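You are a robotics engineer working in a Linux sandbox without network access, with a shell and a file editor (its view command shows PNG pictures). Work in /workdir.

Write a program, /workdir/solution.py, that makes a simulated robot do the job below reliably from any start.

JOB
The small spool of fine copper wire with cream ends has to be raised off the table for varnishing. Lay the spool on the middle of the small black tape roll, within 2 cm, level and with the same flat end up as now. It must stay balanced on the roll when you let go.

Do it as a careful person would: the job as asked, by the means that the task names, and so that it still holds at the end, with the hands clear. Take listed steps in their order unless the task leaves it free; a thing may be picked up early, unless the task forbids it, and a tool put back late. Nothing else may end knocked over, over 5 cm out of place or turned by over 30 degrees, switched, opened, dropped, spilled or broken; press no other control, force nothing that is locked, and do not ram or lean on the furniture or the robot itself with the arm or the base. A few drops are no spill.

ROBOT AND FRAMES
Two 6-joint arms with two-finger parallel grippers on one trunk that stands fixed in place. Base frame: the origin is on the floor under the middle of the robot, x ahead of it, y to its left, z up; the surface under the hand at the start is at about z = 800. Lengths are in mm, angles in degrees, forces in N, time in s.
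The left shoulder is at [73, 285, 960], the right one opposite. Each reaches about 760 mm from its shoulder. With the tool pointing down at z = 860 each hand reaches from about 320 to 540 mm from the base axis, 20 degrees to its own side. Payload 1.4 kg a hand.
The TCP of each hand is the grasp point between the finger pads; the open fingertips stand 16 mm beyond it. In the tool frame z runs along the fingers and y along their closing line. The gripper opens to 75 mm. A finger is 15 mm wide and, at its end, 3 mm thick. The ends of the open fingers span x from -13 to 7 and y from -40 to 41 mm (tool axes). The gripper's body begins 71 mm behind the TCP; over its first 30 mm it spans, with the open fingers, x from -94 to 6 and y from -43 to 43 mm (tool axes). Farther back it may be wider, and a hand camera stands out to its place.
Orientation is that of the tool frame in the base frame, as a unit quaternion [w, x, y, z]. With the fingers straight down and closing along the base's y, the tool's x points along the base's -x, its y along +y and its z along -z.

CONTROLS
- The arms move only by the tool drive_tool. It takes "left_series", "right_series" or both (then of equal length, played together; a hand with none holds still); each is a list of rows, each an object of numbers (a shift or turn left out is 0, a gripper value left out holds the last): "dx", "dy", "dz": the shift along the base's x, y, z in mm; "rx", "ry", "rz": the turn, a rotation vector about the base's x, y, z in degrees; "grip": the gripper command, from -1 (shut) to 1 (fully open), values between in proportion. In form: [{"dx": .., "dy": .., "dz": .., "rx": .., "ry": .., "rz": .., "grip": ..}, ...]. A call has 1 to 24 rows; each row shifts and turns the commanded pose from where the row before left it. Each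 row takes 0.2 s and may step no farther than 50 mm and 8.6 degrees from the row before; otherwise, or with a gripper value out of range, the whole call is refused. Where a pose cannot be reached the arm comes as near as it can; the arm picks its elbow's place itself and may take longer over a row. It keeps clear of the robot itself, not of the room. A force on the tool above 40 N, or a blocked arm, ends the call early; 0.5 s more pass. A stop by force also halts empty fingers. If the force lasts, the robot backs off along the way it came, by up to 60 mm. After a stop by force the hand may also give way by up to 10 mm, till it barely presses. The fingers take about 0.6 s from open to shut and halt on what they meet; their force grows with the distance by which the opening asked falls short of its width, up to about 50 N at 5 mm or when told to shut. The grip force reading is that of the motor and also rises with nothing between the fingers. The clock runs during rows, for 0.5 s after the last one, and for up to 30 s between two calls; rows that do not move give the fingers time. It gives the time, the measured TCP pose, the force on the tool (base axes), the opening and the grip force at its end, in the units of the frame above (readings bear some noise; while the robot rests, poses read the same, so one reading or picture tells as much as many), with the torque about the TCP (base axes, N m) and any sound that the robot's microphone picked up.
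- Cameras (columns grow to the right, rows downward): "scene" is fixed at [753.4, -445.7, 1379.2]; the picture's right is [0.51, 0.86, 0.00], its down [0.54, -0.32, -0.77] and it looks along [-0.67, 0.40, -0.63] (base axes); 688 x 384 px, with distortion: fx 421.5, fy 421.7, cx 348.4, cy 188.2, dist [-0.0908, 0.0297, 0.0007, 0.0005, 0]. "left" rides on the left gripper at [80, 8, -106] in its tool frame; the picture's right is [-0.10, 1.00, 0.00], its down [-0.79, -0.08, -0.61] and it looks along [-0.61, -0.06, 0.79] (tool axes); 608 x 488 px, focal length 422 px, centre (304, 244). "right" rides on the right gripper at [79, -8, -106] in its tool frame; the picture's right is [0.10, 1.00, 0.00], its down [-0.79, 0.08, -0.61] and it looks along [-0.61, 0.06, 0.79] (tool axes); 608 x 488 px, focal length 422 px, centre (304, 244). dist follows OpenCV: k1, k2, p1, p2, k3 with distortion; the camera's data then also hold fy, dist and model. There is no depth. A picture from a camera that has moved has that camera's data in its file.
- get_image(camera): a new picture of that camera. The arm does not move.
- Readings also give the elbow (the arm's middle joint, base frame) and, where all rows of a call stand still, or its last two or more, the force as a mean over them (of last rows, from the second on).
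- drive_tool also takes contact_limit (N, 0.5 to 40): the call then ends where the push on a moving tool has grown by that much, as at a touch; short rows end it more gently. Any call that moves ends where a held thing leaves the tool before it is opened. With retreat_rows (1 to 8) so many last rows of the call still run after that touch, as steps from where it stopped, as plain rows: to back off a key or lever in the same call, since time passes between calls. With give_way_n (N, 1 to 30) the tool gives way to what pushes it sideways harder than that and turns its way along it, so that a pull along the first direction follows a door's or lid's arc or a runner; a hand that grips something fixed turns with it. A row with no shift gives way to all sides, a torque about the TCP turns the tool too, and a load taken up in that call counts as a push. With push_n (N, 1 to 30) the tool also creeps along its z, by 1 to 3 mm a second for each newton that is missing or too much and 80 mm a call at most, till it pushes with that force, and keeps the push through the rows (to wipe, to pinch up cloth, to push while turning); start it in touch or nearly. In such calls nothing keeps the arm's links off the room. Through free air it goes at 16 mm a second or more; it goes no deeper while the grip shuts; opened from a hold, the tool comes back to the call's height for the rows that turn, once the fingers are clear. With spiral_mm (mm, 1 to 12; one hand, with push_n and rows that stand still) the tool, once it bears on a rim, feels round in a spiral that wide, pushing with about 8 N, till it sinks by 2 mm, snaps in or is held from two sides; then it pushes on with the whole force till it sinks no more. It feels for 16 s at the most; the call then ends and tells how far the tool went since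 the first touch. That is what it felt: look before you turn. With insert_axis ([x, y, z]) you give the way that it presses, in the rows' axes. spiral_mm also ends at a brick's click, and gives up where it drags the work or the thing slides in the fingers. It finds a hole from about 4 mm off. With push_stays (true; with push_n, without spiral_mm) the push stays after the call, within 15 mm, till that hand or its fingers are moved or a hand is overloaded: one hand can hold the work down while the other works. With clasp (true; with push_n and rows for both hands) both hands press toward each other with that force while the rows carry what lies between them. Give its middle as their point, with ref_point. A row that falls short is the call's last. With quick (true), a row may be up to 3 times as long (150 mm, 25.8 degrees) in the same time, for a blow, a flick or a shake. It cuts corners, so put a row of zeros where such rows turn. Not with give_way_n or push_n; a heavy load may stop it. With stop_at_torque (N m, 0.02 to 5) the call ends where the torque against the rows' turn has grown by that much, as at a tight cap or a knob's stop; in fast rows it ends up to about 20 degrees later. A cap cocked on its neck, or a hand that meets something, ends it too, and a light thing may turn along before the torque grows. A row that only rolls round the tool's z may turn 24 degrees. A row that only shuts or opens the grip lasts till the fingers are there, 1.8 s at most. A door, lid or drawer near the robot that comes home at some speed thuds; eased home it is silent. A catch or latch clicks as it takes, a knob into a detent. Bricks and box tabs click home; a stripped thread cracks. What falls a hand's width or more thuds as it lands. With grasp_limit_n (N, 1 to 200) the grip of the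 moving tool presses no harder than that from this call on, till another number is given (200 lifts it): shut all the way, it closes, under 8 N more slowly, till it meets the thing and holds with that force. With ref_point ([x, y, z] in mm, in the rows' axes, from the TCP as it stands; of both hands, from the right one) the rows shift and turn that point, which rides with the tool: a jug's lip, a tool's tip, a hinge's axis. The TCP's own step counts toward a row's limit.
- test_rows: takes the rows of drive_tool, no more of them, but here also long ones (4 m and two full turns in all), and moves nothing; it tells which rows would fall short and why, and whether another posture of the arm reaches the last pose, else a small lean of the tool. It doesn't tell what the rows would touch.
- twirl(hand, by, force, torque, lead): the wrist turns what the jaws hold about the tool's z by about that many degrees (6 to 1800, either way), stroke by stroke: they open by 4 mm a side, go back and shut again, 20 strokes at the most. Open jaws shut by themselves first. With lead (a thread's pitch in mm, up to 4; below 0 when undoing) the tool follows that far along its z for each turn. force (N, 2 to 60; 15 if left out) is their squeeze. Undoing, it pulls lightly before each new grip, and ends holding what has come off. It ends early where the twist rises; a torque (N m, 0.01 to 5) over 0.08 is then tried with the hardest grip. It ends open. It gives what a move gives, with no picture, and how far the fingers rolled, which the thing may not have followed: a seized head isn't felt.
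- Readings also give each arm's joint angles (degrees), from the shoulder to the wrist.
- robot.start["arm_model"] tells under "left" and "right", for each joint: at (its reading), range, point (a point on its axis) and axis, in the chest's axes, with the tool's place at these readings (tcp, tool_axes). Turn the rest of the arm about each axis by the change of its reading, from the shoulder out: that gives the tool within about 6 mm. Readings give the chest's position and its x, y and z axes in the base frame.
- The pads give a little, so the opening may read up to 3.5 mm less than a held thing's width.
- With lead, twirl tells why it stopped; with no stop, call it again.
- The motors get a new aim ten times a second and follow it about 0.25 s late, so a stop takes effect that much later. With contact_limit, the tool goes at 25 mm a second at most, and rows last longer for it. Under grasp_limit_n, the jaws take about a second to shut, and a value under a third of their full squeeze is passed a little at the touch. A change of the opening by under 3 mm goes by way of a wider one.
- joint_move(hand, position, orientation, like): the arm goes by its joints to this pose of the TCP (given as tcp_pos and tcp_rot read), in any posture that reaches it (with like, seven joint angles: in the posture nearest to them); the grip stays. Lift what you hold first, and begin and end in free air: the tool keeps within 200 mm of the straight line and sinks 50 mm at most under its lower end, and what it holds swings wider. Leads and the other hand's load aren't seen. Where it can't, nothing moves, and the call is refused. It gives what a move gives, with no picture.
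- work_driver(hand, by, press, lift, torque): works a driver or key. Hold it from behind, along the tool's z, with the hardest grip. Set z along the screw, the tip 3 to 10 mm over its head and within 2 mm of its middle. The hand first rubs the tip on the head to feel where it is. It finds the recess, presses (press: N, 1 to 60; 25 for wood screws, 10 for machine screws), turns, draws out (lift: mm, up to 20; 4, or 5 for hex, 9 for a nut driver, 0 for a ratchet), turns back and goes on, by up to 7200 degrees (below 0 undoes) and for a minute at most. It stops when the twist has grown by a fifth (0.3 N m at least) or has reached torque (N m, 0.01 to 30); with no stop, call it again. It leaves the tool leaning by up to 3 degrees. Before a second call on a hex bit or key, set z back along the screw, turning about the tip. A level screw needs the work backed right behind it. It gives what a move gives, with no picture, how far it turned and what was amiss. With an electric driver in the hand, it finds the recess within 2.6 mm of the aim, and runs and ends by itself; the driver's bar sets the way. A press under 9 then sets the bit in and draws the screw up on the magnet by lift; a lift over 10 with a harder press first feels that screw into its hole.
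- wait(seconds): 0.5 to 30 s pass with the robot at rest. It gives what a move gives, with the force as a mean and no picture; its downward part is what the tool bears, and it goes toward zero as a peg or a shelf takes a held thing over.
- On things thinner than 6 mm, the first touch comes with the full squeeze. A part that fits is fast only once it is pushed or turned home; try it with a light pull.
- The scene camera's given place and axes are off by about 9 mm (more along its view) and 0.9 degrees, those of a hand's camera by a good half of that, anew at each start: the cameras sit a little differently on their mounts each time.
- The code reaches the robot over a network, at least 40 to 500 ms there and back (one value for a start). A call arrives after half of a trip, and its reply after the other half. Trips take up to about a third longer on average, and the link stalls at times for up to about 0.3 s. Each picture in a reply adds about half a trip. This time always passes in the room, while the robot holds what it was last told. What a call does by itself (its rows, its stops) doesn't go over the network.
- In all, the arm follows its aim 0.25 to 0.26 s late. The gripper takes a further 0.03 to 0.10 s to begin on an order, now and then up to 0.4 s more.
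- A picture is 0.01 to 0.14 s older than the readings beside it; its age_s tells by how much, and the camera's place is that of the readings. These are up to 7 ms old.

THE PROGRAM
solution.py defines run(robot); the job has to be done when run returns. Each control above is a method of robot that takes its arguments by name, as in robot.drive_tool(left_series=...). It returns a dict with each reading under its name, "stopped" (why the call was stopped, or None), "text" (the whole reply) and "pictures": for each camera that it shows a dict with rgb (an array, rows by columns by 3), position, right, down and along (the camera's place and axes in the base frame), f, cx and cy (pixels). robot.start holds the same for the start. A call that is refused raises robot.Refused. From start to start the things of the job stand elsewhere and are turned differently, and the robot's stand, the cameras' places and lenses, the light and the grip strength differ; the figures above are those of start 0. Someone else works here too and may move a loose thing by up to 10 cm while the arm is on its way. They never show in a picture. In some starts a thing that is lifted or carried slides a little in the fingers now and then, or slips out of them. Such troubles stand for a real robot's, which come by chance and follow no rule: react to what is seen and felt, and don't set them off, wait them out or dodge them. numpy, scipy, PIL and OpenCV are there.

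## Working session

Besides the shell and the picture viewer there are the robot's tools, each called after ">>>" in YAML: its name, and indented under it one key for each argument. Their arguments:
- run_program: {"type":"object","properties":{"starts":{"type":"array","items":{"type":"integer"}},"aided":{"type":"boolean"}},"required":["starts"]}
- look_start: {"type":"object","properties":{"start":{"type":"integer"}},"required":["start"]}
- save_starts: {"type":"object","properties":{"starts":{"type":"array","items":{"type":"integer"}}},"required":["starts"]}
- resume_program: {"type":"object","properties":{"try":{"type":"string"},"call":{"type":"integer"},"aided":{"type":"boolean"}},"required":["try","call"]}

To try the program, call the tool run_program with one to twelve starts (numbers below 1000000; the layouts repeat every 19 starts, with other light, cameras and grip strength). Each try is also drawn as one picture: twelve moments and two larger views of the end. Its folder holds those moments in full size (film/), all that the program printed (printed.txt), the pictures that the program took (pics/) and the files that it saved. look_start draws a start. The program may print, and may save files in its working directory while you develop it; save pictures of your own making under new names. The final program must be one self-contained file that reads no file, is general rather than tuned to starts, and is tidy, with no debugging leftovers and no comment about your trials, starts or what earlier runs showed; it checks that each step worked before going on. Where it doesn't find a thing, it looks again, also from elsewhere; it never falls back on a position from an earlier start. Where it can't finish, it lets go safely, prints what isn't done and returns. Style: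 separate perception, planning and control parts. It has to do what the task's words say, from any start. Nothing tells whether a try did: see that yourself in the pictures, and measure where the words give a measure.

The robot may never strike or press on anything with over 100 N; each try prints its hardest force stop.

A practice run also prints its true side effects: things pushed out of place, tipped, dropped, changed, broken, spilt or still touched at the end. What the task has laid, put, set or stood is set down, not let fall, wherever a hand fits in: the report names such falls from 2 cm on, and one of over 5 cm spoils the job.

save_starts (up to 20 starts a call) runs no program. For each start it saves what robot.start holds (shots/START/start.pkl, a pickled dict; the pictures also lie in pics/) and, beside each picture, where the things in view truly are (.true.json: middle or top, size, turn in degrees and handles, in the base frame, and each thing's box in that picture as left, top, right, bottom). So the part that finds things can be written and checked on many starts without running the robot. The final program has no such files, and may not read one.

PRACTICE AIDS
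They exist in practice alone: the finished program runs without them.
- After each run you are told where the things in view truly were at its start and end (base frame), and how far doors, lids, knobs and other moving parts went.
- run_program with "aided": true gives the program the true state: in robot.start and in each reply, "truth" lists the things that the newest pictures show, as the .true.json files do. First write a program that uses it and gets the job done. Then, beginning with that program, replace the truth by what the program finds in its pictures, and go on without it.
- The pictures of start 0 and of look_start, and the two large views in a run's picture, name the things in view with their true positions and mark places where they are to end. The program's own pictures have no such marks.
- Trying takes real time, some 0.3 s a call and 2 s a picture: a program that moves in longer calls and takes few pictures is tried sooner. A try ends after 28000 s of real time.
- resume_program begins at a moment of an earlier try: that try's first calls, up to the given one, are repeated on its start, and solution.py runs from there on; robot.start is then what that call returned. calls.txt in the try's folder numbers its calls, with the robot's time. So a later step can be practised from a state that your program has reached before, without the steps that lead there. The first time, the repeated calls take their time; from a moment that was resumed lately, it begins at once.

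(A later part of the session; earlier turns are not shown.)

View /workdir/runs/025_start203/film.png

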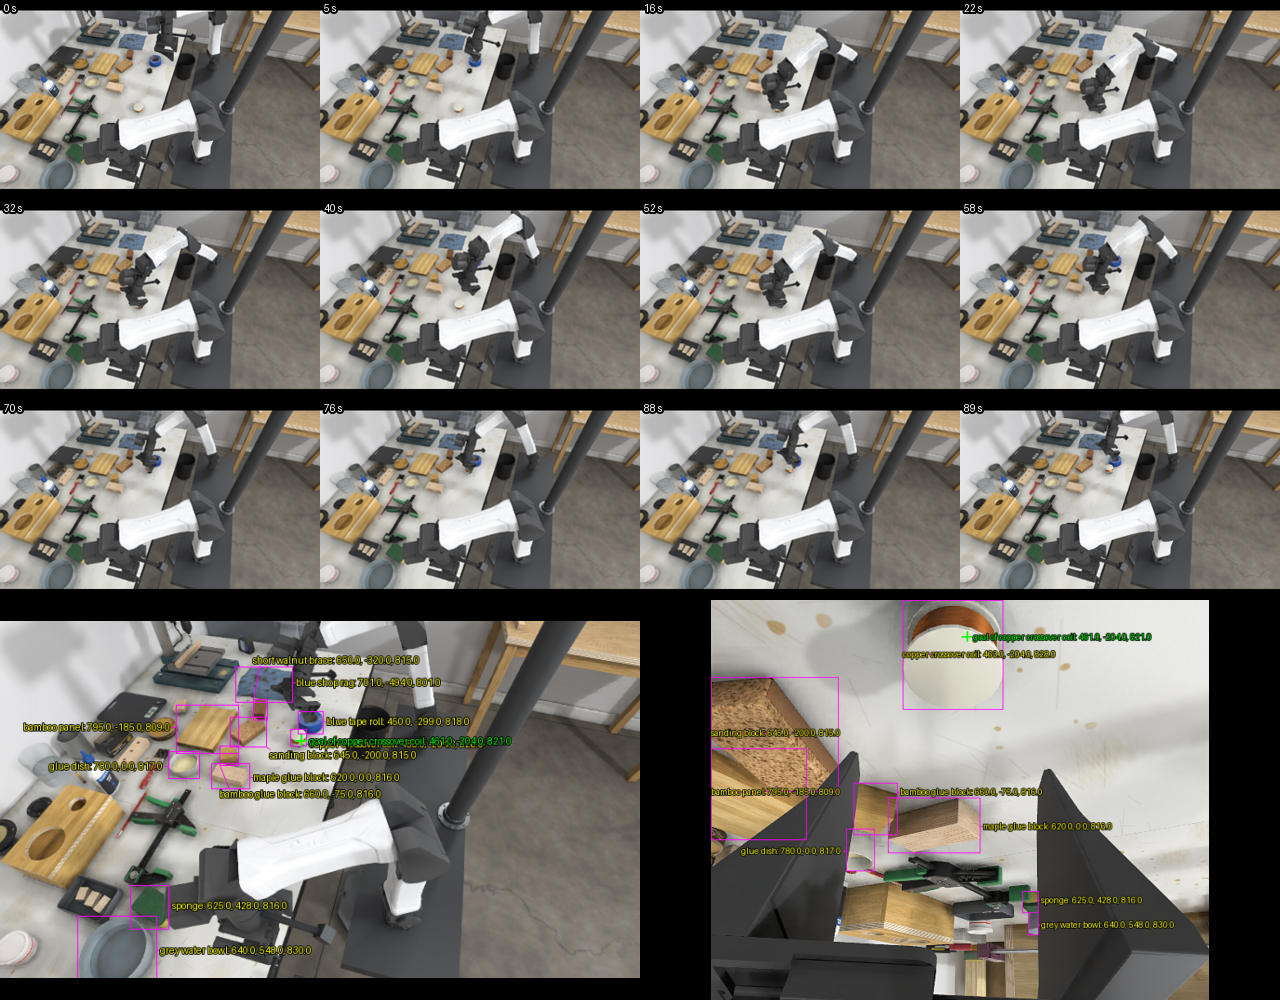

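View /workdir/runs/025_start209/film.png

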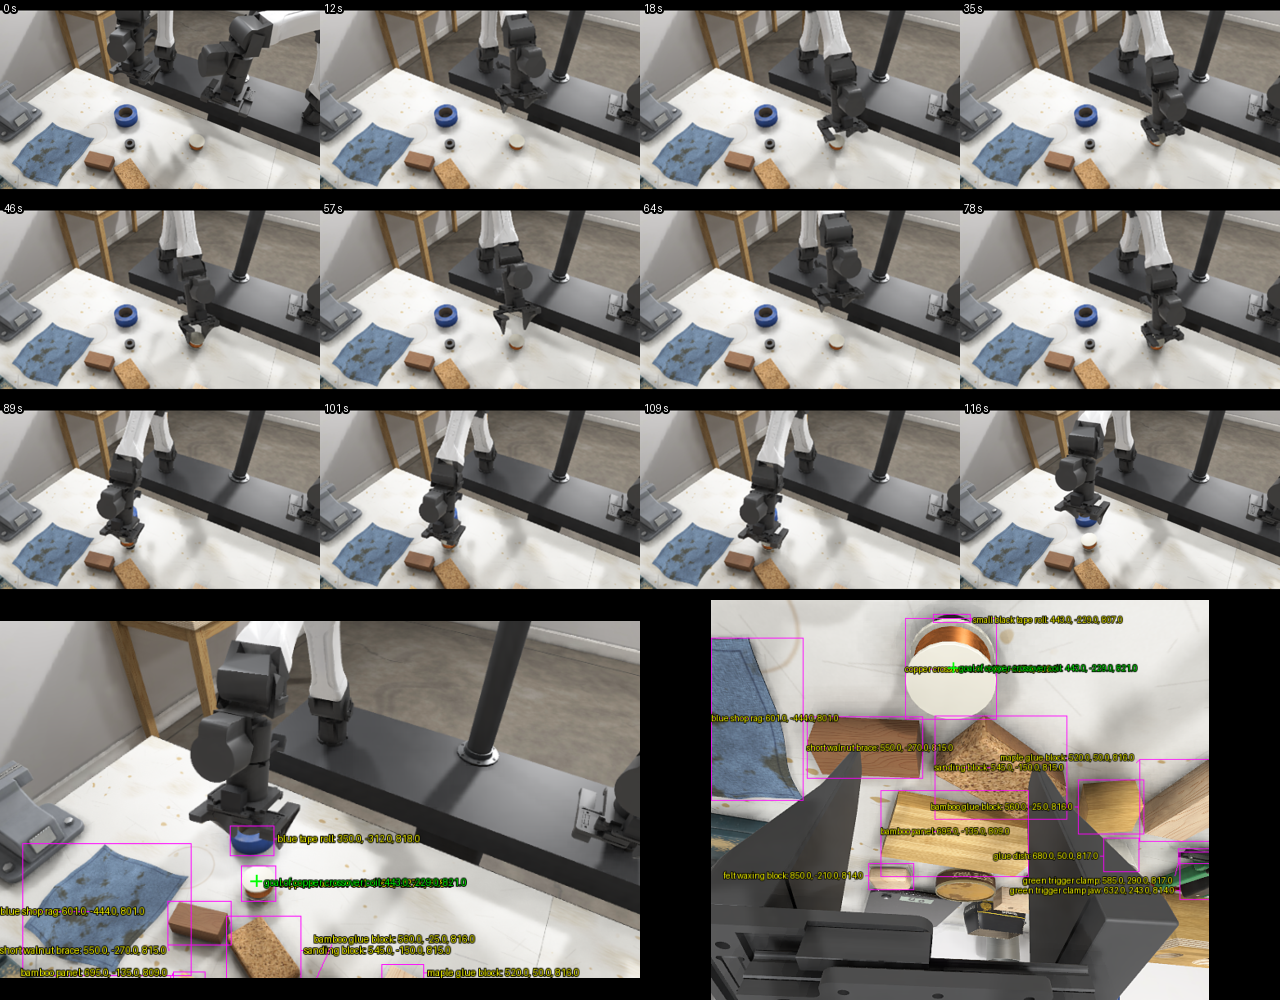

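>>> run_program:
  starts: [211,212,213,214,215,216,218,236,239,255,264,274]
  aided: false

```text
start 211: the program ran to its end; ended at 94 s after 80 calls; force stops 0; side effects: none; picture: runs/026_start211/film.png
truly, at the start (base frame, mm): copper crossover coil middle [438.0, 124.0, 813.0], turned -70.0 degrees; small black tape roll middle [429.0, -59.0, 807.0], turned 101.0 degrees; front parallel clamp handle middle [313.0, 677.0, 844.0], turned to 0.0 degrees (shut -2880.0, open 2880.0); blue tape roll middle [450.0, -307.0, 818.0], turned -90.0 degrees; sponge middle [625.0, 478.0, 816.0]; maple glue block middle [620.0, 50.0, 816.0], turned 0.0 degrees; sanding block middle [645.0, -150.0, 815.0], turned -114.0 degrees; bamboo glue block middle [660.0, -25.0, 816.0], turned -62.0 degrees; grey water bowl middle [640.0, 598.0, 830.0], turned -90.0 degrees
truly, at the end (base frame, mm): copper crossover coil middle [430.0, -63.0, 828.0], turned -86.0 degrees; small black tape roll middle [430.0, -60.0, 807.0], turned 101.0 degrees; maple glue block middle [620.0, 50.0, 816.0], turned 0.0 degrees; bamboo glue block middle [660.0, -25.0, 816.0], turned -62.0 degrees; sanding block middle [645.0, -150.0, 815.0], turned -114.0 degrees; blue tape roll middle [450.0, -307.0, 818.0], turned -90.0 degrees; short walnut brace middle [650.0, -270.0, 815.0], turned -74.0 degrees; glue dish middle [780.0, 50.0, 817.0], turned -90.0 degrees; bamboo panel middle [795.0, -135.0, 809.0], turned -90.0 degrees; green trigger clamp release button middle [737.0, 181.0, 814.0], slid to -0.0 (shut 0.0, open 5.0); green trigger clamp jaw middle [732.0, 243.0, 814.0], slid to 120.0 (shut 0.0, open 150.0)
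truly, parts that move: front parallel clamp handle turns from -2880 (shut) to 2880 (open) degrees: 0 at the start, 0 to 0 on the way, 0 at the end; green trigger clamp release button slides from 0 (shut) to 5 (open) mm: -0 at the start, -0 to -0 on the way, -0 at the end; green trigger clamp jaw slides from 0 (shut) to 150 (open) mm: 120 at the start, 120 to 120 on the way, 120 at the end; green trigger clamp trigger turns from 0 (shut) to 22 (open) degrees: -0 at the start, -0 to -0 on the way, -0 at the end
Trouble: the spool has been moved.
Done: the spool lies on the tape roll, 2.2 mm off the roll's middle and tilted by 0.3 degrees.

start 212: the program ran to its end; ended at 61 s after 42 calls; force stops 0; side effects: none; picture: runs/026_start212/film.png
truly, at the start (base frame, mm): copper crossover coil middle [420.0, -6.0, 813.0], turned 148.0 degrees; small black tape roll middle [418.0, -118.0, 807.0], turned 132.0 degrees; blue tape roll middle [450.0, -359.0, 818.0], turned -90.0 degrees; maple glue block middle [620.0, 0.0, 816.0], turned 0.0 degrees; sanding block middle [645.0, -200.0, 815.0], turned -114.0 degrees; bamboo glue block middle [660.0, -75.0, 816.0], turned -62.0 degrees
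truly, at the end (base frame, mm): copper crossover coil middle [419.0, -118.0, 828.0], turned 130.0 degrees; small black tape roll middle [418.0, -118.0, 807.0], turned 132.0 degrees; blue tape roll middle [450.0, -359.0, 818.0], turned -90.0 degrees; maple glue block middle [620.0, 0.0, 816.0], turned 0.0 degrees; sanding block middle [645.0, -200.0, 815.0], turned -114.0 degrees; bamboo glue block middle [660.0, -75.0, 816.0], turned -62.0 degrees; glue dish middle [780.0, 0.0, 817.0], turned -90.0 degrees; bamboo panel middle [795.0, -185.0, 809.0], turned -90.0 degrees; green trigger clamp release button middle [737.0, 131.0, 814.0], slid to -0.0 (shut 0.0, open 5.0)
truly, parts that move: green trigger clamp release button slides from 0 (shut) to 5 (open) mm: -0 at the start, -0 to -0 on the way, -0 at the end; green trigger clamp jaw slides from 0 (shut) to 150 (open) mm: 120 at the start, 120 to 120 on the way, 120 at the end; green trigger clamp trigger turns from 0 (shut) to 22 (open) degrees: -0 at the start, -0 to -0 on the way, -0 at the end
Done: the spool lies on the tape roll, 2.0 mm off the roll's middle and tilted by 0.2 degrees.

start 213: the program ran to its end; ended at 61 s after 49 calls; force stops 0; side effects: none; picture: runs/026_start213/film.png
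truly, at the start (base frame, mm): copper crossover coil middle [417.0, 87.0, 813.0], turned 63.0 degrees; small black tape roll middle [291.0, -263.0, 807.0], turned 23.0 degrees; blue tape roll middle [350.0, -351.0, 818.0], turned -90.0 degrees; front parallel clamp handle middle [213.0, 627.0, 844.0], turned to 0.0 degrees (shut -2880.0, open 2880.0); short walnut brace middle [550.0, -320.0, 815.0], turned -74.0 degrees; sanding block middle [545.0, -200.0, 815.0], turned -114.0 degrees; sponge middle [525.0, 428.0, 816.0]; grey water bowl middle [540.0, 548.0, 830.0], turned -90.0 degrees; front parallel clamp release button middle [160.0, 674.0, 844.0], slid to -0.0 (shut 0.0, open 5.0); bamboo glue block middle [560.0, -75.0, 816.0], turned -62.0 degrees; green trigger clamp middle [585.0, 240.0, 817.0], turned -90.0 degrees; side parallel clamp jaw middle [120.0, 724.0, 886.0], slid to 626.3 (shut 0.0, open 660.0); maple glue block middle [520.0, 0.0, 816.0], turned 0.0 degrees; blue shop rag middle [601.0, -494.0, 801.0]; plywood offcut middle [660.0, 462.0, 811.0], turned -99.0 degrees; side parallel clamp middle [405.0, 720.0, 886.0], turned 179.0 degrees
truly, at the end (base frame, mm): copper crossover coil middle [291.0, -264.0, 828.0], turned 23.0 degrees; small black tape roll middle [291.0, -263.0, 807.0], turned 24.0 degrees; blue tape roll middle [350.0, -351.0, 818.0], turned -90.0 degrees; front parallel clamp handle middle [213.0, 627.0, 844.0], turned to 0.0 degrees (shut -2880.0, open 2880.0); sponge middle [525.0, 428.0, 816.0]; sanding block middle [545.0, -200.0, 815.0], turned -114.0 degrees; short walnut brace middle [550.0, -320.0, 815.0], turned -74.0 degrees; grey water bowl middle [540.0, 548.0, 830.0], turned -90.0 degrees; front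 parallel clamp release button middle [160.0, 674.0, 844.0], slid to -0.0 (shut 0.0, open 5.0); green trigger clamp middle [585.0, 240.0, 817.0], turned -90.0 degrees; bamboo glue block middle [560.0, -75.0, 816.0], turned -62.0 degrees; side parallel clamp jaw middle [120.0, 724.0, 886.0], slid to 626.3 (shut 0.0, open 660.0); maple glue block middle [520.0, 0.0, 816.0], turned 0.0 degrees; plywood offcut middle [660.0, 462.0, 811.0], turned -99.0 degrees; side parallel clamp middle [405.0, 720.0, 886.0], turned 179.0 degrees; blue shop rag middle [601.0, -494.0, 801.0]
truly, parts that move: front parallel clamp handle turns from -2880 (shut) to 2880 (open) degrees: 0 at the start, 0 to 0 on the way, 0 at the end; front parallel clamp release button slides from 0 (shut) to 5 (open) mm: -0 at the start, -0 to -0 on the way, -0 at the end; side parallel clamp jaw slides from 0 (shut) to 660 (open) mm: 626.3 at the start, 626.3 to 626.3 on the way, 626.3 at the end; green trigger clamp jaw slides from 0 (shut) to 150 (open) mm: 120 at the start, 120 to 120 on the way, 120 at the end; green trigger clamp trigger turns from 0 (shut) to 22 (open) degrees: -0 at the start, -0 to -0 on the way, -0 at the end; green trigger clamp release button slides from 0 (shut) to 5 (open) mm: -0 at the start, -0 to -0 on the way, -0 at the end
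Done: the spool lies on the tape roll, 1.9 mm off the roll's middle and tilted by 0.5 degrees.

start 214: the program ran to its end; ended at 87 s after 57 calls; force stops 0; side effects: none; picture: runs/026_start214/film.png
truly, at the start (base frame, mm): copper crossover coil middle [390.0, 224.0, 813.0], turned -115.0 degrees; small black tape roll middle [404.0, 18.0, 807.0], turned 158.0 degrees; blue tape roll middle [400.0, -123.0, 818.0], turned -90.0 degrees; maple glue block middle [570.0, 0.0, 816.0], turned 0.0 degrees; sponge middle [575.0, 428.0, 816.0]; bamboo glue block middle [610.0, -75.0, 816.0], turned -62.0 degrees; sanding block middle [595.0, -200.0, 815.0], turned -114.0 degrees; green trigger clamp middle [635.0, 240.0, 817.0], turned -90.0 degrees; green trigger clamp jaw middle [682.0, 193.0, 814.0], slid to 120.0 (shut 0.0, open 150.0); green trigger clamp release button middle [687.0, 131.0, 814.0], slid to -0.0 (shut 0.0, open 5.0)
truly, at the end (base frame, mm): copper crossover coil middle [407.0, 14.0, 828.0], turned -156.0 degrees; small black tape roll middle [404.0, 18.0, 807.0], turned 158.0 degrees; blue tape roll middle [400.0, -123.0, 818.0], turned -90.0 degrees; maple glue block middle [570.0, 0.0, 816.0], turned 0.0 degrees; bamboo glue block middle [610.0, -75.0, 816.0], turned -62.0 degrees; sanding block middle [595.0, -200.0, 815.0], turned -114.0 degrees; green trigger clamp jaw middle [682.0, 193.0, 814.0], slid to 120.0 (shut 0.0, open 150.0); glue dish middle [730.0, 0.0, 817.0], turned -90.0 degrees; green trigger clamp middle [635.0, 240.0, 817.0], turned -90.0 degrees; short walnut brace middle [600.0, -320.0, 815.0], turned -74.0 degrees; bamboo panel middle [745.0, -185.0, 809.0], turned -90.0 degrees
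truly, parts that move: green trigger clamp jaw slides from 0 (shut) to 150 (open) mm: 120 at the start, 120 to 120 on the way, 120 at the end; green trigger clamp release button slides from 0 (shut) to 5 (open) mm: -0 at the start, -0 to -0 on the way, -0 at the end; green trigger clamp trigger turns from 0 (shut) to 22 (open) degrees: -0 at the start, -0 to -0 on the way, -0 at the end
Trouble: the spool has been moved.
Done: the spool lies on the tape roll, 4.7 mm off the roll's middle and tilted by 0.7 degrees.

start 215: the program ran to its end; ended at 60 s after 52 calls; force stops 0; side effects: none; picture: runs/026_start215/film.png
truly, at the start (base frame, mm): copper crossover coil middle [374.0, -30.0, 813.0], turned -106.0 degrees; small black tape roll middle [244.0, 27.0, 807.0], turned -68.0 degrees; blue tape roll middle [319.0, -200.0, 818.0], turned -90.0 degrees; maple glue block middle [520.0, 0.0, 816.0], turned 0.0 degrees; bamboo glue block middle [560.0, -75.0, 816.0], turned -62.0 degrees; sanding block middle [545.0, -200.0, 815.0], turned -114.0 degrees; short walnut brace middle [550.0, -320.0, 815.0], turned -74.0 degrees; green trigger clamp release button middle [637.0, 131.0, 814.0], slid to -0.0 (shut 0.0, open 5.0); green trigger clamp jaw middle [632.0, 193.0, 814.0], slid to 120.0 (shut 0.0, open 150.0)
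truly, at the end (base frame, mm): copper crossover coil middle [248.0, 37.0, 828.0], turned -89.0 degrees; small black tape roll middle [244.0, 27.0, 807.0], turned -68.0 degrees; blue tape roll middle [319.0, -200.0, 818.0], turned -90.0 degrees; maple glue block middle [520.0, 0.0, 816.0], turned 0.0 degrees; bamboo glue block middle [560.0, -75.0, 816.0], turned -62.0 degrees; sponge middle [525.0, 428.0, 816.0]; sanding block middle [545.0, -200.0, 815.0], turned -114.0 degrees; green trigger clamp middle [585.0, 240.0, 817.0], turned -90.0 degrees; green trigger clamp release button middle [637.0, 131.0, 814.0], slid to -0.0 (shut 0.0, open 5.0); green trigger clamp jaw middle [632.0, 193.0, 814.0], slid to 120.0 (shut 0.0, open 150.0)
truly, parts that move: green trigger clamp release button slides from 0 (shut) to 5 (open) mm: -0 at the start, -0 to -0 on the way, -0 at the end; green trigger clamp jaw slides from 0 (shut) to 150 (open) mm: 120 at the start, 120 to 120 on the way, 120 at the end; green trigger clamp trigger turns from 0 (shut) to 22 (open) degrees: -0 at the start, -0 to -0 on the way, -0 at the end; front parallel clamp handle turns from -2880 (shut) to 2880 (open) degrees: 0 at the start, 0 to 0 on the way, 0 at the end
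Trouble: the spool has been moved.
Done: the spool lies on the tape roll, 8.4 mm off the roll's middle and tilted by 0.7 degrees.

start 216: the program ran to its end; ended at 68 s after 46 calls; force stops 0; side effects: none; picture: runs/026_start216/film.png
truly, at the start (base frame, mm): copper crossover coil middle [409.0, 365.0, 813.0], turned 96.0 degrees; small black tape roll middle [497.0, 217.0, 807.0], turned 160.0 degrees; blue tape roll middle [400.0, -4.0, 818.0], turned -90.0 degrees; long trigger clamp release button middle [213.0, 667.0, 1081.0], slid to -0.0 (shut 0.0, open 5.0); front parallel clamp handle middle [263.0, 627.0, 844.0], turned to 0.0 degrees (shut -2880.0, open 2880.0); maple glue block middle [570.0, 0.0, 816.0], turned 0.0 degrees; long trigger clamp trigger middle [213.0, 687.0, 1128.0], turned to -0.0 degrees (shut 0.0, open 22.0); sponge middle [575.0, 428.0, 816.0]; front parallel clamp release button middle [210.0, 674.0, 844.0], slid to -0.0 (shut 0.0, open 5.0); long trigger clamp jaw middle [213.0, 729.0, 1078.0], slid to 444.8 (shut 0.0, open 610.0); bamboo glue block middle [610.0, -75.0, 816.0], turned -62.0 degrees; side parallel clamp jaw middle [170.0, 724.0, 886.0], slid to 626.3 (shut 0.0, open 660.0); front parallel clamp jaw middle [220.0, 726.0, 844.0], slid to 444.9 (shut 0.0, open 600.0); sanding block middle [595.0, -200.0, 815.0], turned -114.0 degrees; grey water bowl middle [590.0, 548.0, 830.0], turned -90.0 degrees; green trigger clamp middle [635.0, 240.0, 817.0], turned -90.0 degrees
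truly, at the end (base frame, mm): copper crossover coil middle [501.0, 215.0, 828.0], turned 73.0 degrees; small black tape roll middle [497.0, 217.0, 807.0], turned 160.0 degrees; green trigger clamp jaw middle [682.0, 193.0, 814.0], slid to 120.0 (shut 0.0, open 150.0); green trigger clamp middle [635.0, 240.0, 817.0], turned -90.0 degrees; green trigger clamp release button middle [687.0, 131.0, 814.0], slid to -0.0 (shut 0.0, open 5.0); sponge middle [575.0, 428.0, 816.0]; maple glue block middle [570.0, 0.0, 816.0], turned 0.0 degrees; blue tape roll middle [400.0, -4.0, 818.0], turned -90.0 degrees; green trigger clamp trigger middle [734.0, 151.0, 813.0], turned to -0.0 degrees (shut 0.0, open 22.0); bamboo glue block middle [610.0, -75.0, 816.0], turned -62.0 degrees; pencil middle [800.0, 200.0, 804.0], turned -87.0 degrees; glue dish middle [730.0, 0.0, 817.0], turned -90.0 degrees; plywood offcut middle [710.0, 462.0, 811.0], turned -99.0 degrees; grey water bowl middle [590.0, 548.0, 830.0], turned -90.0 degrees; plywood offcut middle [744.0, 458.0, 811.0], turned -87.0 degrees; scrap tray middle [745.0, 460.0, 815.0], turned 0.0 degrees
truly, parts that move: long trigger clamp release button slides from 0 (shut) to 5 (open) mm: -0 at the start, -0 to -0 on the way, -0 at the end; front parallel clamp handle turns from -2880 (shut) to 2880 (open) degrees: 0 at the start, 0 to 0 on the way, 0 at the end; long trigger clamp trigger turns from 0 (shut) to 22 (open) degrees: -0 at the start, -0 to -0 on the way, -0 at the end; front parallel clamp release button slides from 0 (shut) to 5 (open) mm: -0 at the start, -0 to -0 on the way, -0 at the end; long trigger clamp jaw slides from 0 (shut) to 610 (open) mm: 444.8 at the start, 444.8 to 444.8 on the way, 444.8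 at the end; side parallel clamp jaw slides from 0 (shut) to 660 (open) mm: 626.3 at the start, 626.3 to 626.3 on the way, 626.3 at the end; front parallel clamp jaw slides from 0 (shut) to 600 (open) mm: 444.9 at the start, 444.9 to 444.9 on the way, 444.9 at the end; green trigger clamp jaw slides from 0 (shut) to 150 (open) mm: 120 at the start, 120 to 120 on the way, 120 at the end
Done: the spool lies on the tape roll, 4.3 mm off the roll's middle and tilted by 0.7 degrees.

start 218: the program ran to its end; ended at 58 s after 47 calls; force stops 0; side effects: none; picture: runs/026_start218/film.png
truly, at the start (base frame, mm): copper crossover coil middle [418.0, 118.0, 813.0], turned 13.0 degrees; small black tape roll middle [342.0, 84.0, 807.0], turned -88.0 degrees; blue tape roll middle [450.0, -80.0, 818.0], turned -90.0 degrees; front parallel clamp handle middle [313.0, 577.0, 844.0], turned to 0.0 degrees (shut -2880.0, open 2880.0); sponge middle [625.0, 378.0, 816.0]; maple glue block middle [620.0, -50.0, 816.0], turned 0.0 degrees; long trigger clamp release button middle [263.0, 617.0, 1081.0], slid to -0.0 (shut 0.0, open 5.0); front parallel clamp release button middle [260.0, 624.0, 844.0], slid to -0.0 (shut 0.0, open 5.0); long trigger clamp trigger middle [263.0, 636.0, 1128.0], turned to -0.0 degrees (shut 0.0, open 22.0); bamboo glue block middle [660.0, -125.0, 816.0], turned -62.0 degrees; green trigger clamp middle [685.0, 190.0, 817.0], turned -90.0 degrees; long trigger clamp jaw middle [263.0, 679.0, 1078.0], slid to 444.8 (shut 0.0, open 610.0); side parallel clamp jaw middle [220.0, 674.0, 886.0], slid to 626.3 (shut 0.0, open 660.0); grey water bowl middle [640.0, 498.0, 830.0], turned -90.0 degrees
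truly, at the end (base frame, mm): copper crossover coil middle [342.0, 82.0, 828.0], turned 7.0 degrees; small black tape roll middle [342.0, 84.0, 807.0], turned -88.0 degrees; blue tape roll middle [450.0, -80.0, 818.0], turned -90.0 degrees; maple glue block middle [620.0, -50.0, 816.0], turned 0.0 degrees; bamboo glue block middle [660.0, -125.0, 816.0], turned -62.0 degrees; green trigger clamp jaw middle [732.0, 143.0, 814.0], slid to 120.0 (shut 0.0, open 150.0); sponge middle [625.0, 378.0, 816.0]; green trigger clamp middle [685.0, 190.0, 817.0], turned -90.0 degrees
truly, parts that move: front parallel clamp handle turns from -2880 (shut) to 2880 (open) degrees: 0 at the start, 0 to 0 on the way, 0 at the end; long trigger clamp release button slides from 0 (shut) to 5 (open) mm: -0 at the start, -0 to -0 on the way, -0 at the end; front parallel clamp release button slides from 0 (shut) to 5 (open) mm: -0 at the start, -0 to -0 on the way, -0 at the end; long trigger clamp trigger turns from 0 (shut) to 22 (open) degrees: -0 at the start, -0 to -0 on the way, -0 at the end; long trigger clamp jaw slides from 0 (shut) to 610 (open) mm: 444.8 at the start, 444.8 to 444.8 on the way, 444.8 at the end; side parallel clamp jaw slides from 0 (shut) to 660 (open) mm: 626.3 at the start, 626.3 to 626.3 on the way, 626.3 at the end; green trigger clamp jaw slides from 0 (shut) to 150 (open) mm: 120 at the start, 120 to 120 on the way, 120 at the end; green trigger clamp release button slides from 0 (shut) to 5 (open) mm: -0 at the start, -0 to -0 on the way, -0 at the end
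Done: the spool lies on the tape roll, 1.7 mm off the roll's middle and tilted by 0.4 degrees.

start 236: the program ran to its end; ended at 69 s after 43 calls; force stops 0; side effects: none; picture: runs/026_start236/film.png
truly, at the start (base frame, mm): copper crossover coil middle [443.0, 58.0, 813.0], turned -88.0 degrees; small black tape roll middle [315.0, 76.0, 807.0], turned 83.0 degrees; blue tape roll middle [382.0, -150.0, 818.0], turned -90.0 degrees; maple glue block middle [620.0, 50.0, 816.0], turned 0.0 degrees; sanding block middle [645.0, -150.0, 815.0], turned -114.0 degrees; bamboo glue block middle [660.0, -25.0, 816.0], turned -62.0 degrees
truly, at the end (base frame, mm): copper crossover coil middle [320.0, 72.0, 828.0], turned -97.0 degrees; small black tape roll middle [316.0, 75.0, 807.0], turned 83.0 degrees; blue tape roll middle [382.0, -150.0, 818.0], turned -90.0 degrees; maple glue block middle [620.0, 50.0, 816.0], turned 0.0 degrees; bamboo glue block middle [660.0, -25.0, 816.0], turned -62.0 degrees; sanding block middle [645.0, -150.0, 815.0], turned -114.0 degrees
Done: the spool lies on the tape roll, 3.7 mm off the roll's middle and tilted by 0.2 degrees.

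start 239: the program ran to its end; ended at 107 s after 104 calls; force stops 0; side effects: none; picture: runs/026_start239/film.png
truly, at the start (base frame, mm): copper crossover coil middle [501.0, 182.0, 813.0], turned -73.0 degrees; small black tape roll middle [622.0, -114.0, 807.0], turned -168.0 degrees; front parallel clamp handle middle [413.0, 477.0, 844.0], turned to 0.0 degrees (shut -2880.0, open 2880.0); long trigger clamp release button middle [363.0, 517.0, 1081.0], slid to -0.0 (shut 0.0, open 5.0); front parallel clamp release button middle [360.0, 524.0, 844.0], slid to -0.0 (shut 0.0, open 5.0); long trigger clamp trigger middle [363.0, 536.0, 1128.0], turned to -0.0 degrees (shut 0.0, open 22.0); blue tape roll middle [550.0, -227.0, 818.0], turned -90.0 degrees; side parallel clamp jaw middle [320.0, 574.0, 886.0], slid to 626.3 (shut 0.0, open 660.0); long trigger clamp jaw middle [363.0, 579.0, 1078.0], slid to 444.8 (shut 0.0, open 610.0); front parallel clamp jaw middle [370.0, 576.0, 844.0], slid to 444.9 (shut 0.0, open 600.0); sponge middle [725.0, 278.0, 816.0]; side parallel clamp handle middle [222.0, 618.0, 887.0], turned to -0.0 degrees (shut -2880.0, open 2880.0)
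truly, at the end (base frame, mm): copper crossover coil middle [624.0, -115.0, 828.0], turned -111.0 degrees; small black tape roll middle [623.0, -114.0, 807.0], turned -168.0 degrees; blue tape roll middle [550.0, -227.0, 818.0], turned -90.0 degrees; maple glue block middle [720.0, -150.0, 816.0], turned 0.0 degrees; bamboo glue block middle [760.0, -225.0, 816.0], turned -62.0 degrees; green trigger clamp release button middle [837.0, -19.0, 814.0], slid to -0.0 (shut 0.0, open 5.0); glue dish middle [880.0, -150.0, 817.0], turned -90.0 degrees; green trigger clamp jaw middle [832.0, 43.0, 814.0], slid to 120.0 (shut 0.0, open 150.0); long trigger clamp release button middle [363.0, 517.0, 1081.0], slid to -0.0 (shut 0.0, open 5.0); green trigger clamp trigger middle [884.0, 1.0, 813.0], turned to -0.0 degrees (shut 0.0, open 22.0); front parallel clamp handle middle [413.0, 477.0, 844.0], turned to 0.0 degrees (shut -2880.0, open 2880.0); front parallel clamp release button middle [360.0, 524.0, 844.0], slid to -0.0 (shut 0.0, open 5.0); long trigger clamp trigger middle [363.0, 536.0, 1128.0], turned to -0.0 degrees (shut 0.0, open 22.0); side parallel clamp jaw middle [320.0, 574.0, 886.0], slid to 626.3 (shut 0.0, open 660.0); green trigger clamp middle [785.0, 90.0, 817.0], turned -90.0 degrees; long trigger clamp jaw middle [363.0, 579.0, 1078.0], slid to 444.8 (shut 0.0, open 610.0)
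truly, parts that move: front parallel clamp handle turns from -2880 (shut) to 2880 (open) degrees: 0 at the start, 0 to 0 on the way, 0 at the end; long trigger clamp release button slides from 0 (shut) to 5 (open) mm: -0 at the start, -0 to -0 on the way, -0 at the end; front parallel clamp release button slides from 0 (shut) to 5 (open) mm: -0 at the start, -0 to -0 on the way, -0 at the end; long trigger clamp trigger turns from 0 (shut) to 22 (open) degrees: -0 at the start, -0 to -0 on the way, -0 at the end; side parallel clamp jaw slides from 0 (shut) to 660 (open) mm: 626.3 at the start, 626.3 to 626.3 on the way, 626.3 at the end; long trigger clamp jaw slides from 0 (shut) to 610 (open) mm: 444.8 at the start, 444.8 to 444.8 on the way, 444.8 at the end; front parallel clamp jaw slides from 0 (shut) to 600 (open) mm: 444.9 at the start, 444.9 to 444.9 on the way, 444.9 at the end; side parallel clamp handle turns from -2880 (shut) to 2880 (open) degrees: -0 at the start, -0 to -0 on the way, -0 at the end
Done: the spool lies on the tape roll, 2.7 mm off the roll's middle and tilted by 0.5 degrees.

start 255: the program ran to its end; ended at 62 s after 43 calls; force stops 0; side effects: none; picture: runs/026_start255/film.png
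truly, at the start (base frame, mm): copper crossover coil middle [443.0, 58.0, 813.0], turned -88.0 degrees; small black tape roll middle [315.0, 76.0, 807.0], turned 83.0 degrees; blue tape roll middle [382.0, -150.0, 818.0], turned -90.0 degrees; maple glue block middle [620.0, 50.0, 816.0], turned 0.0 degrees; sponge middle [625.0, 478.0, 816.0]; green trigger clamp jaw middle [732.0, 243.0, 814.0], slid to 120.0 (shut 0.0, open 150.0); bamboo glue block middle [660.0, -25.0, 816.0], turned -62.0 degrees; sanding block middle [645.0, -150.0, 815.0], turned -114.0 degrees; green trigger clamp release button middle [737.0, 181.0, 814.0], slid to -0.0 (shut 0.0, open 5.0); green trigger clamp middle [685.0, 290.0, 817.0], turned -90.0 degrees
truly, at the end (base frame, mm): copper crossover coil middle [315.0, 75.0, 828.0], turned -96.0 degrees; small black tape roll middle [315.0, 76.0, 807.0], turned 83.0 degrees; blue tape roll middle [382.0, -150.0, 818.0], turned -90.0 degrees; bamboo glue block middle [660.0, -25.0, 816.0], turned -62.0 degrees; sanding block middle [645.0, -150.0, 815.0], turned -114.0 degrees
truly, parts that move: green trigger clamp jaw slides from 0 (shut) to 150 (open) mm: 120 at the start, 120 to 120 on the way, 120 at the end; green trigger clamp release button slides from 0 (shut) to 5 (open) mm: -0 at the start, -0 to -0 on the way, -0 at the end
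Done: the spool lies on the tape roll, 1.1 mm off the roll's middle and tilted by 0.3 degrees.

start 264: the program ran to its end; ended at 149 s after 107 calls; force stops 0; side effects: none; picture: runs/026_start264/film.png
truly, at the start (base frame, mm): copper crossover coil middle [439.0, 187.0, 813.0], turned -45.0 degrees; small black tape roll middle [548.0, -160.0, 807.0], turned -115.0 degrees; front parallel clamp handle middle [313.0, 577.0, 844.0], turned to 0.0 degrees (shut -2880.0, open 2880.0); front parallel clamp release button middle [260.0, 624.0, 844.0], slid to -0.0 (shut 0.0, open 5.0); long trigger clamp jaw middle [263.0, 679.0, 1078.0], slid to 444.8 (shut 0.0, open 610.0); long trigger clamp trigger middle [263.0, 636.0, 1128.0], turned to -0.0 degrees (shut 0.0, open 22.0); side parallel clamp jaw middle [220.0, 674.0, 886.0], slid to 626.3 (shut 0.0, open 660.0); front parallel clamp jaw middle [270.0, 676.0, 844.0], slid to 444.9 (shut 0.0, open 600.0); blue tape roll middle [450.0, -220.0, 818.0], turned -90.0 degrees; short trigger clamp middle [234.0, 766.0, 843.0], turned -54.0 degrees; side parallel clamp handle middle [122.0, 718.0, 887.0], turned to -0.0 degrees (shut -2880.0, open 2880.0); short trigger clamp jaw middle [190.0, 765.0, 774.0], slid to 217.8 (shut 0.0, open 300.0); grey water bowl middle [640.0, 498.0, 830.0], turned -90.0 degrees; maple glue block middle [620.0, -50.0, 816.0], turned 0.0 degrees; sponge middle [625.0, 378.0, 816.0]; side parallel clamp middle [505.0, 670.0, 886.0], turned 179.0 degrees
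truly, at the end (base frame, mm): copper crossover coil middle [549.0, -162.0, 828.0], turned -80.0 degrees; small black tape roll middle [548.0, -160.0, 807.0], turned -115.0 degrees; blue tape roll middle [450.0, -220.0, 818.0], turned -90.0 degrees; bamboo glue block middle [660.0, -125.0, 816.0], turned -62.0 degrees; sanding block middle [645.0, -250.0, 815.0], turned -114.0 degrees; maple glue block middle [620.0, -50.0, 816.0], turned 0.0 degrees; short walnut brace middle [650.0, -370.0, 815.0], turned -74.0 degrees; bamboo panel middle [795.0, -235.0, 809.0], turned -90.0 degrees; glue dish middle [780.0, -50.0, 817.0], turned -90.0 degrees; green trigger clamp release button middle [737.0, 81.0, 814.0], slid to -0.0 (shut 0.0, open 5.0); green trigger clamp trigger middle [784.0, 101.0, 813.0], turned to -0.0 degrees (shut 0.0, open 22.0); green trigger clamp jaw middle [732.0, 143.0, 814.0], slid to 120.0 (shut 0.0, open 150.0); long trigger clamp release button middle [263.0, 617.0, 1081.0], slid to -0.0 (shut 0.0, open 5.0); paint brush middle [885.0, -20.0, 806.0], turned -85.0 degrees; front parallel clamp release button middle [260.0, 624.0, 844.0], slid to -0.0 (shut 0.0, open 5.0); long trigger clamp trigger middle [263.0, 636.0, 1128.0], turned to -0.0 degrees (shut 0.0, open 22.0)
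truly, parts that move: front parallel clamp handle turns from -2880 (shut) to 2880 (open) degrees: 0 at the start, 0 to 0 on the way, 0 at the end; front parallel clamp release button slides from 0 (shut) to 5 (open) mm: -0 at the start, -0 to -0 on the way, -0 at the end; long trigger clamp jaw slides from 0 (shut) to 610 (open) mm: 444.8 at the start, 444.8 to 444.8 on the way, 444.8 at the end; long trigger clamp trigger turns from 0 (shut) to 22 (open) degrees: -0 at the start, -0 to -0 on the way, -0 at the end; side parallel clamp jaw slides from 0 (shut) to 660 (open) mm: 626.3 at the start, 626.3 to 626.3 on the way, 626.3 at the end; front parallel clamp jaw slides from 0 (shut) to 600 (open) mm: 444.9 at the start, 444.9 to 444.9 on the way, 444.9 at the end; side parallel clamp handle turns from -2880 (shut) to 2880 (open) degrees: -0 at the start, -0 to -0 on the way, -0 at the end; short trigger clamp jaw slides from 0 (shut) to 300 (open) mm: 217.8 at the start, 217.8 to 217.8 on the way, 217.8 at the end
Trouble: the spool has been moved.
Trouble: the spool doesn't sit well in the fingers.
Done: the spool lies on the tape roll, 2.5 mm off the roll's middle and tilted by 0.9 degrees.

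start 274: the program ran to its end; ended at 62 s after 44 calls; force stops 0; side effects: none; picture: runs/026_start274/film.png
truly, at the start (base frame, mm): copper crossover coil middle [443.0, 58.0, 813.0], turned -88.0 degrees; small black tape roll middle [315.0, 76.0, 807.0], turned 83.0 degrees; blue tape roll middle [382.0, -150.0, 818.0], turned -90.0 degrees; maple glue block middle [620.0, 50.0, 816.0], turned 0.0 degrees; sanding block middle [645.0, -150.0, 815.0], turned -114.0 degrees; sponge middle [625.0, 478.0, 816.0]; bamboo glue block middle [660.0, -25.0, 816.0], turned -62.0 degrees; green trigger clamp middle [685.0, 290.0, 817.0], turned -90.0 degrees
truly, at the end (base frame, mm): copper crossover coil middle [319.0, 73.0, 828.0], turned -97.0 degrees; small black tape roll middle [315.0, 76.0, 807.0], turned 83.0 degrees; blue tape roll middle [382.0, -150.0, 818.0], turned -90.0 degrees; maple glue block middle [620.0, 50.0, 816.0], turned 0.0 degrees; bamboo glue block middle [660.0, -25.0, 816.0], turned -62.0 degrees; sanding block middle [645.0, -150.0, 815.0], turned -114.0 degrees
truly, parts that move: green trigger clamp release button slides from 0 (shut) to 5 (open) mm: -0 at the start, -0 to -0 on the way, -0 at the end; green trigger clamp jaw slides from 0 (shut) to 150 (open) mm: 120 at the start, 120 to 120 on the way, 120 at the end
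Done: the spool lies on the tape roll, 4.5 mm off the roll's middle and tilted by 0.1 degrees.
```

View /workdir/runs/026_start215/film.png

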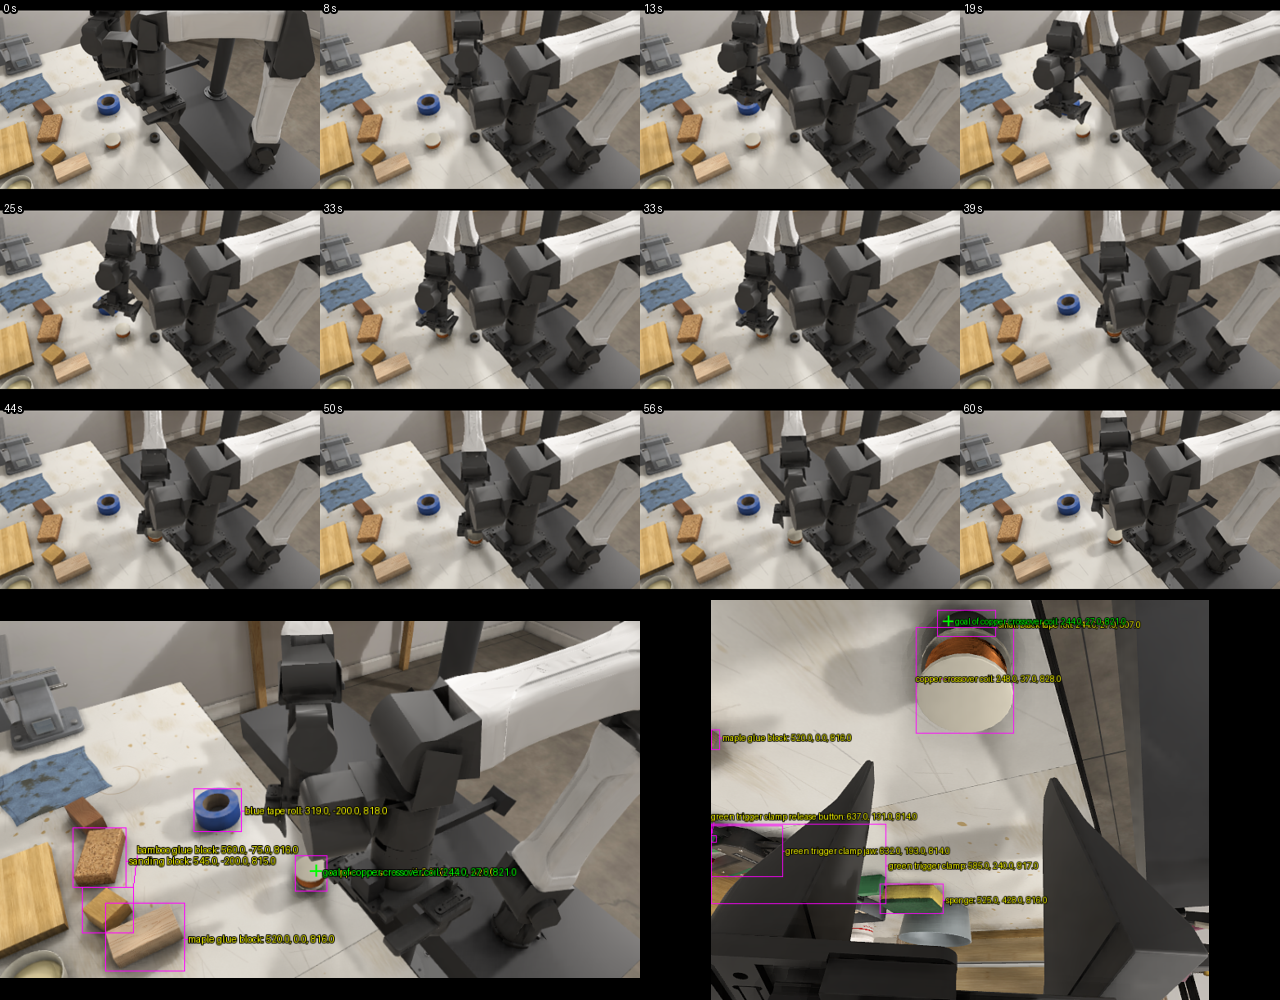

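```bash
cd /workdir && cmp solution.py runs/026_start215/solution.py && cmp solution.py runs/025_start200/solution.py && echo same-as-run; grep -n "truth\|pickle\|imwrite\|dbg\|TEST" solution.py; wc -l solution.py; cat runs/02[56]_*/printed.txt | grep Trouble | cut -c1-70 | sort | uniq -c
```

```text
same-as-run
1233 solution.py
      1 Trouble: the right arm was stopped: stopped in row 4 (right hand): the
      2 Trouble: the spool doesn't sit well in the fingers.
      7 Trouble: the spool has been moved.
```

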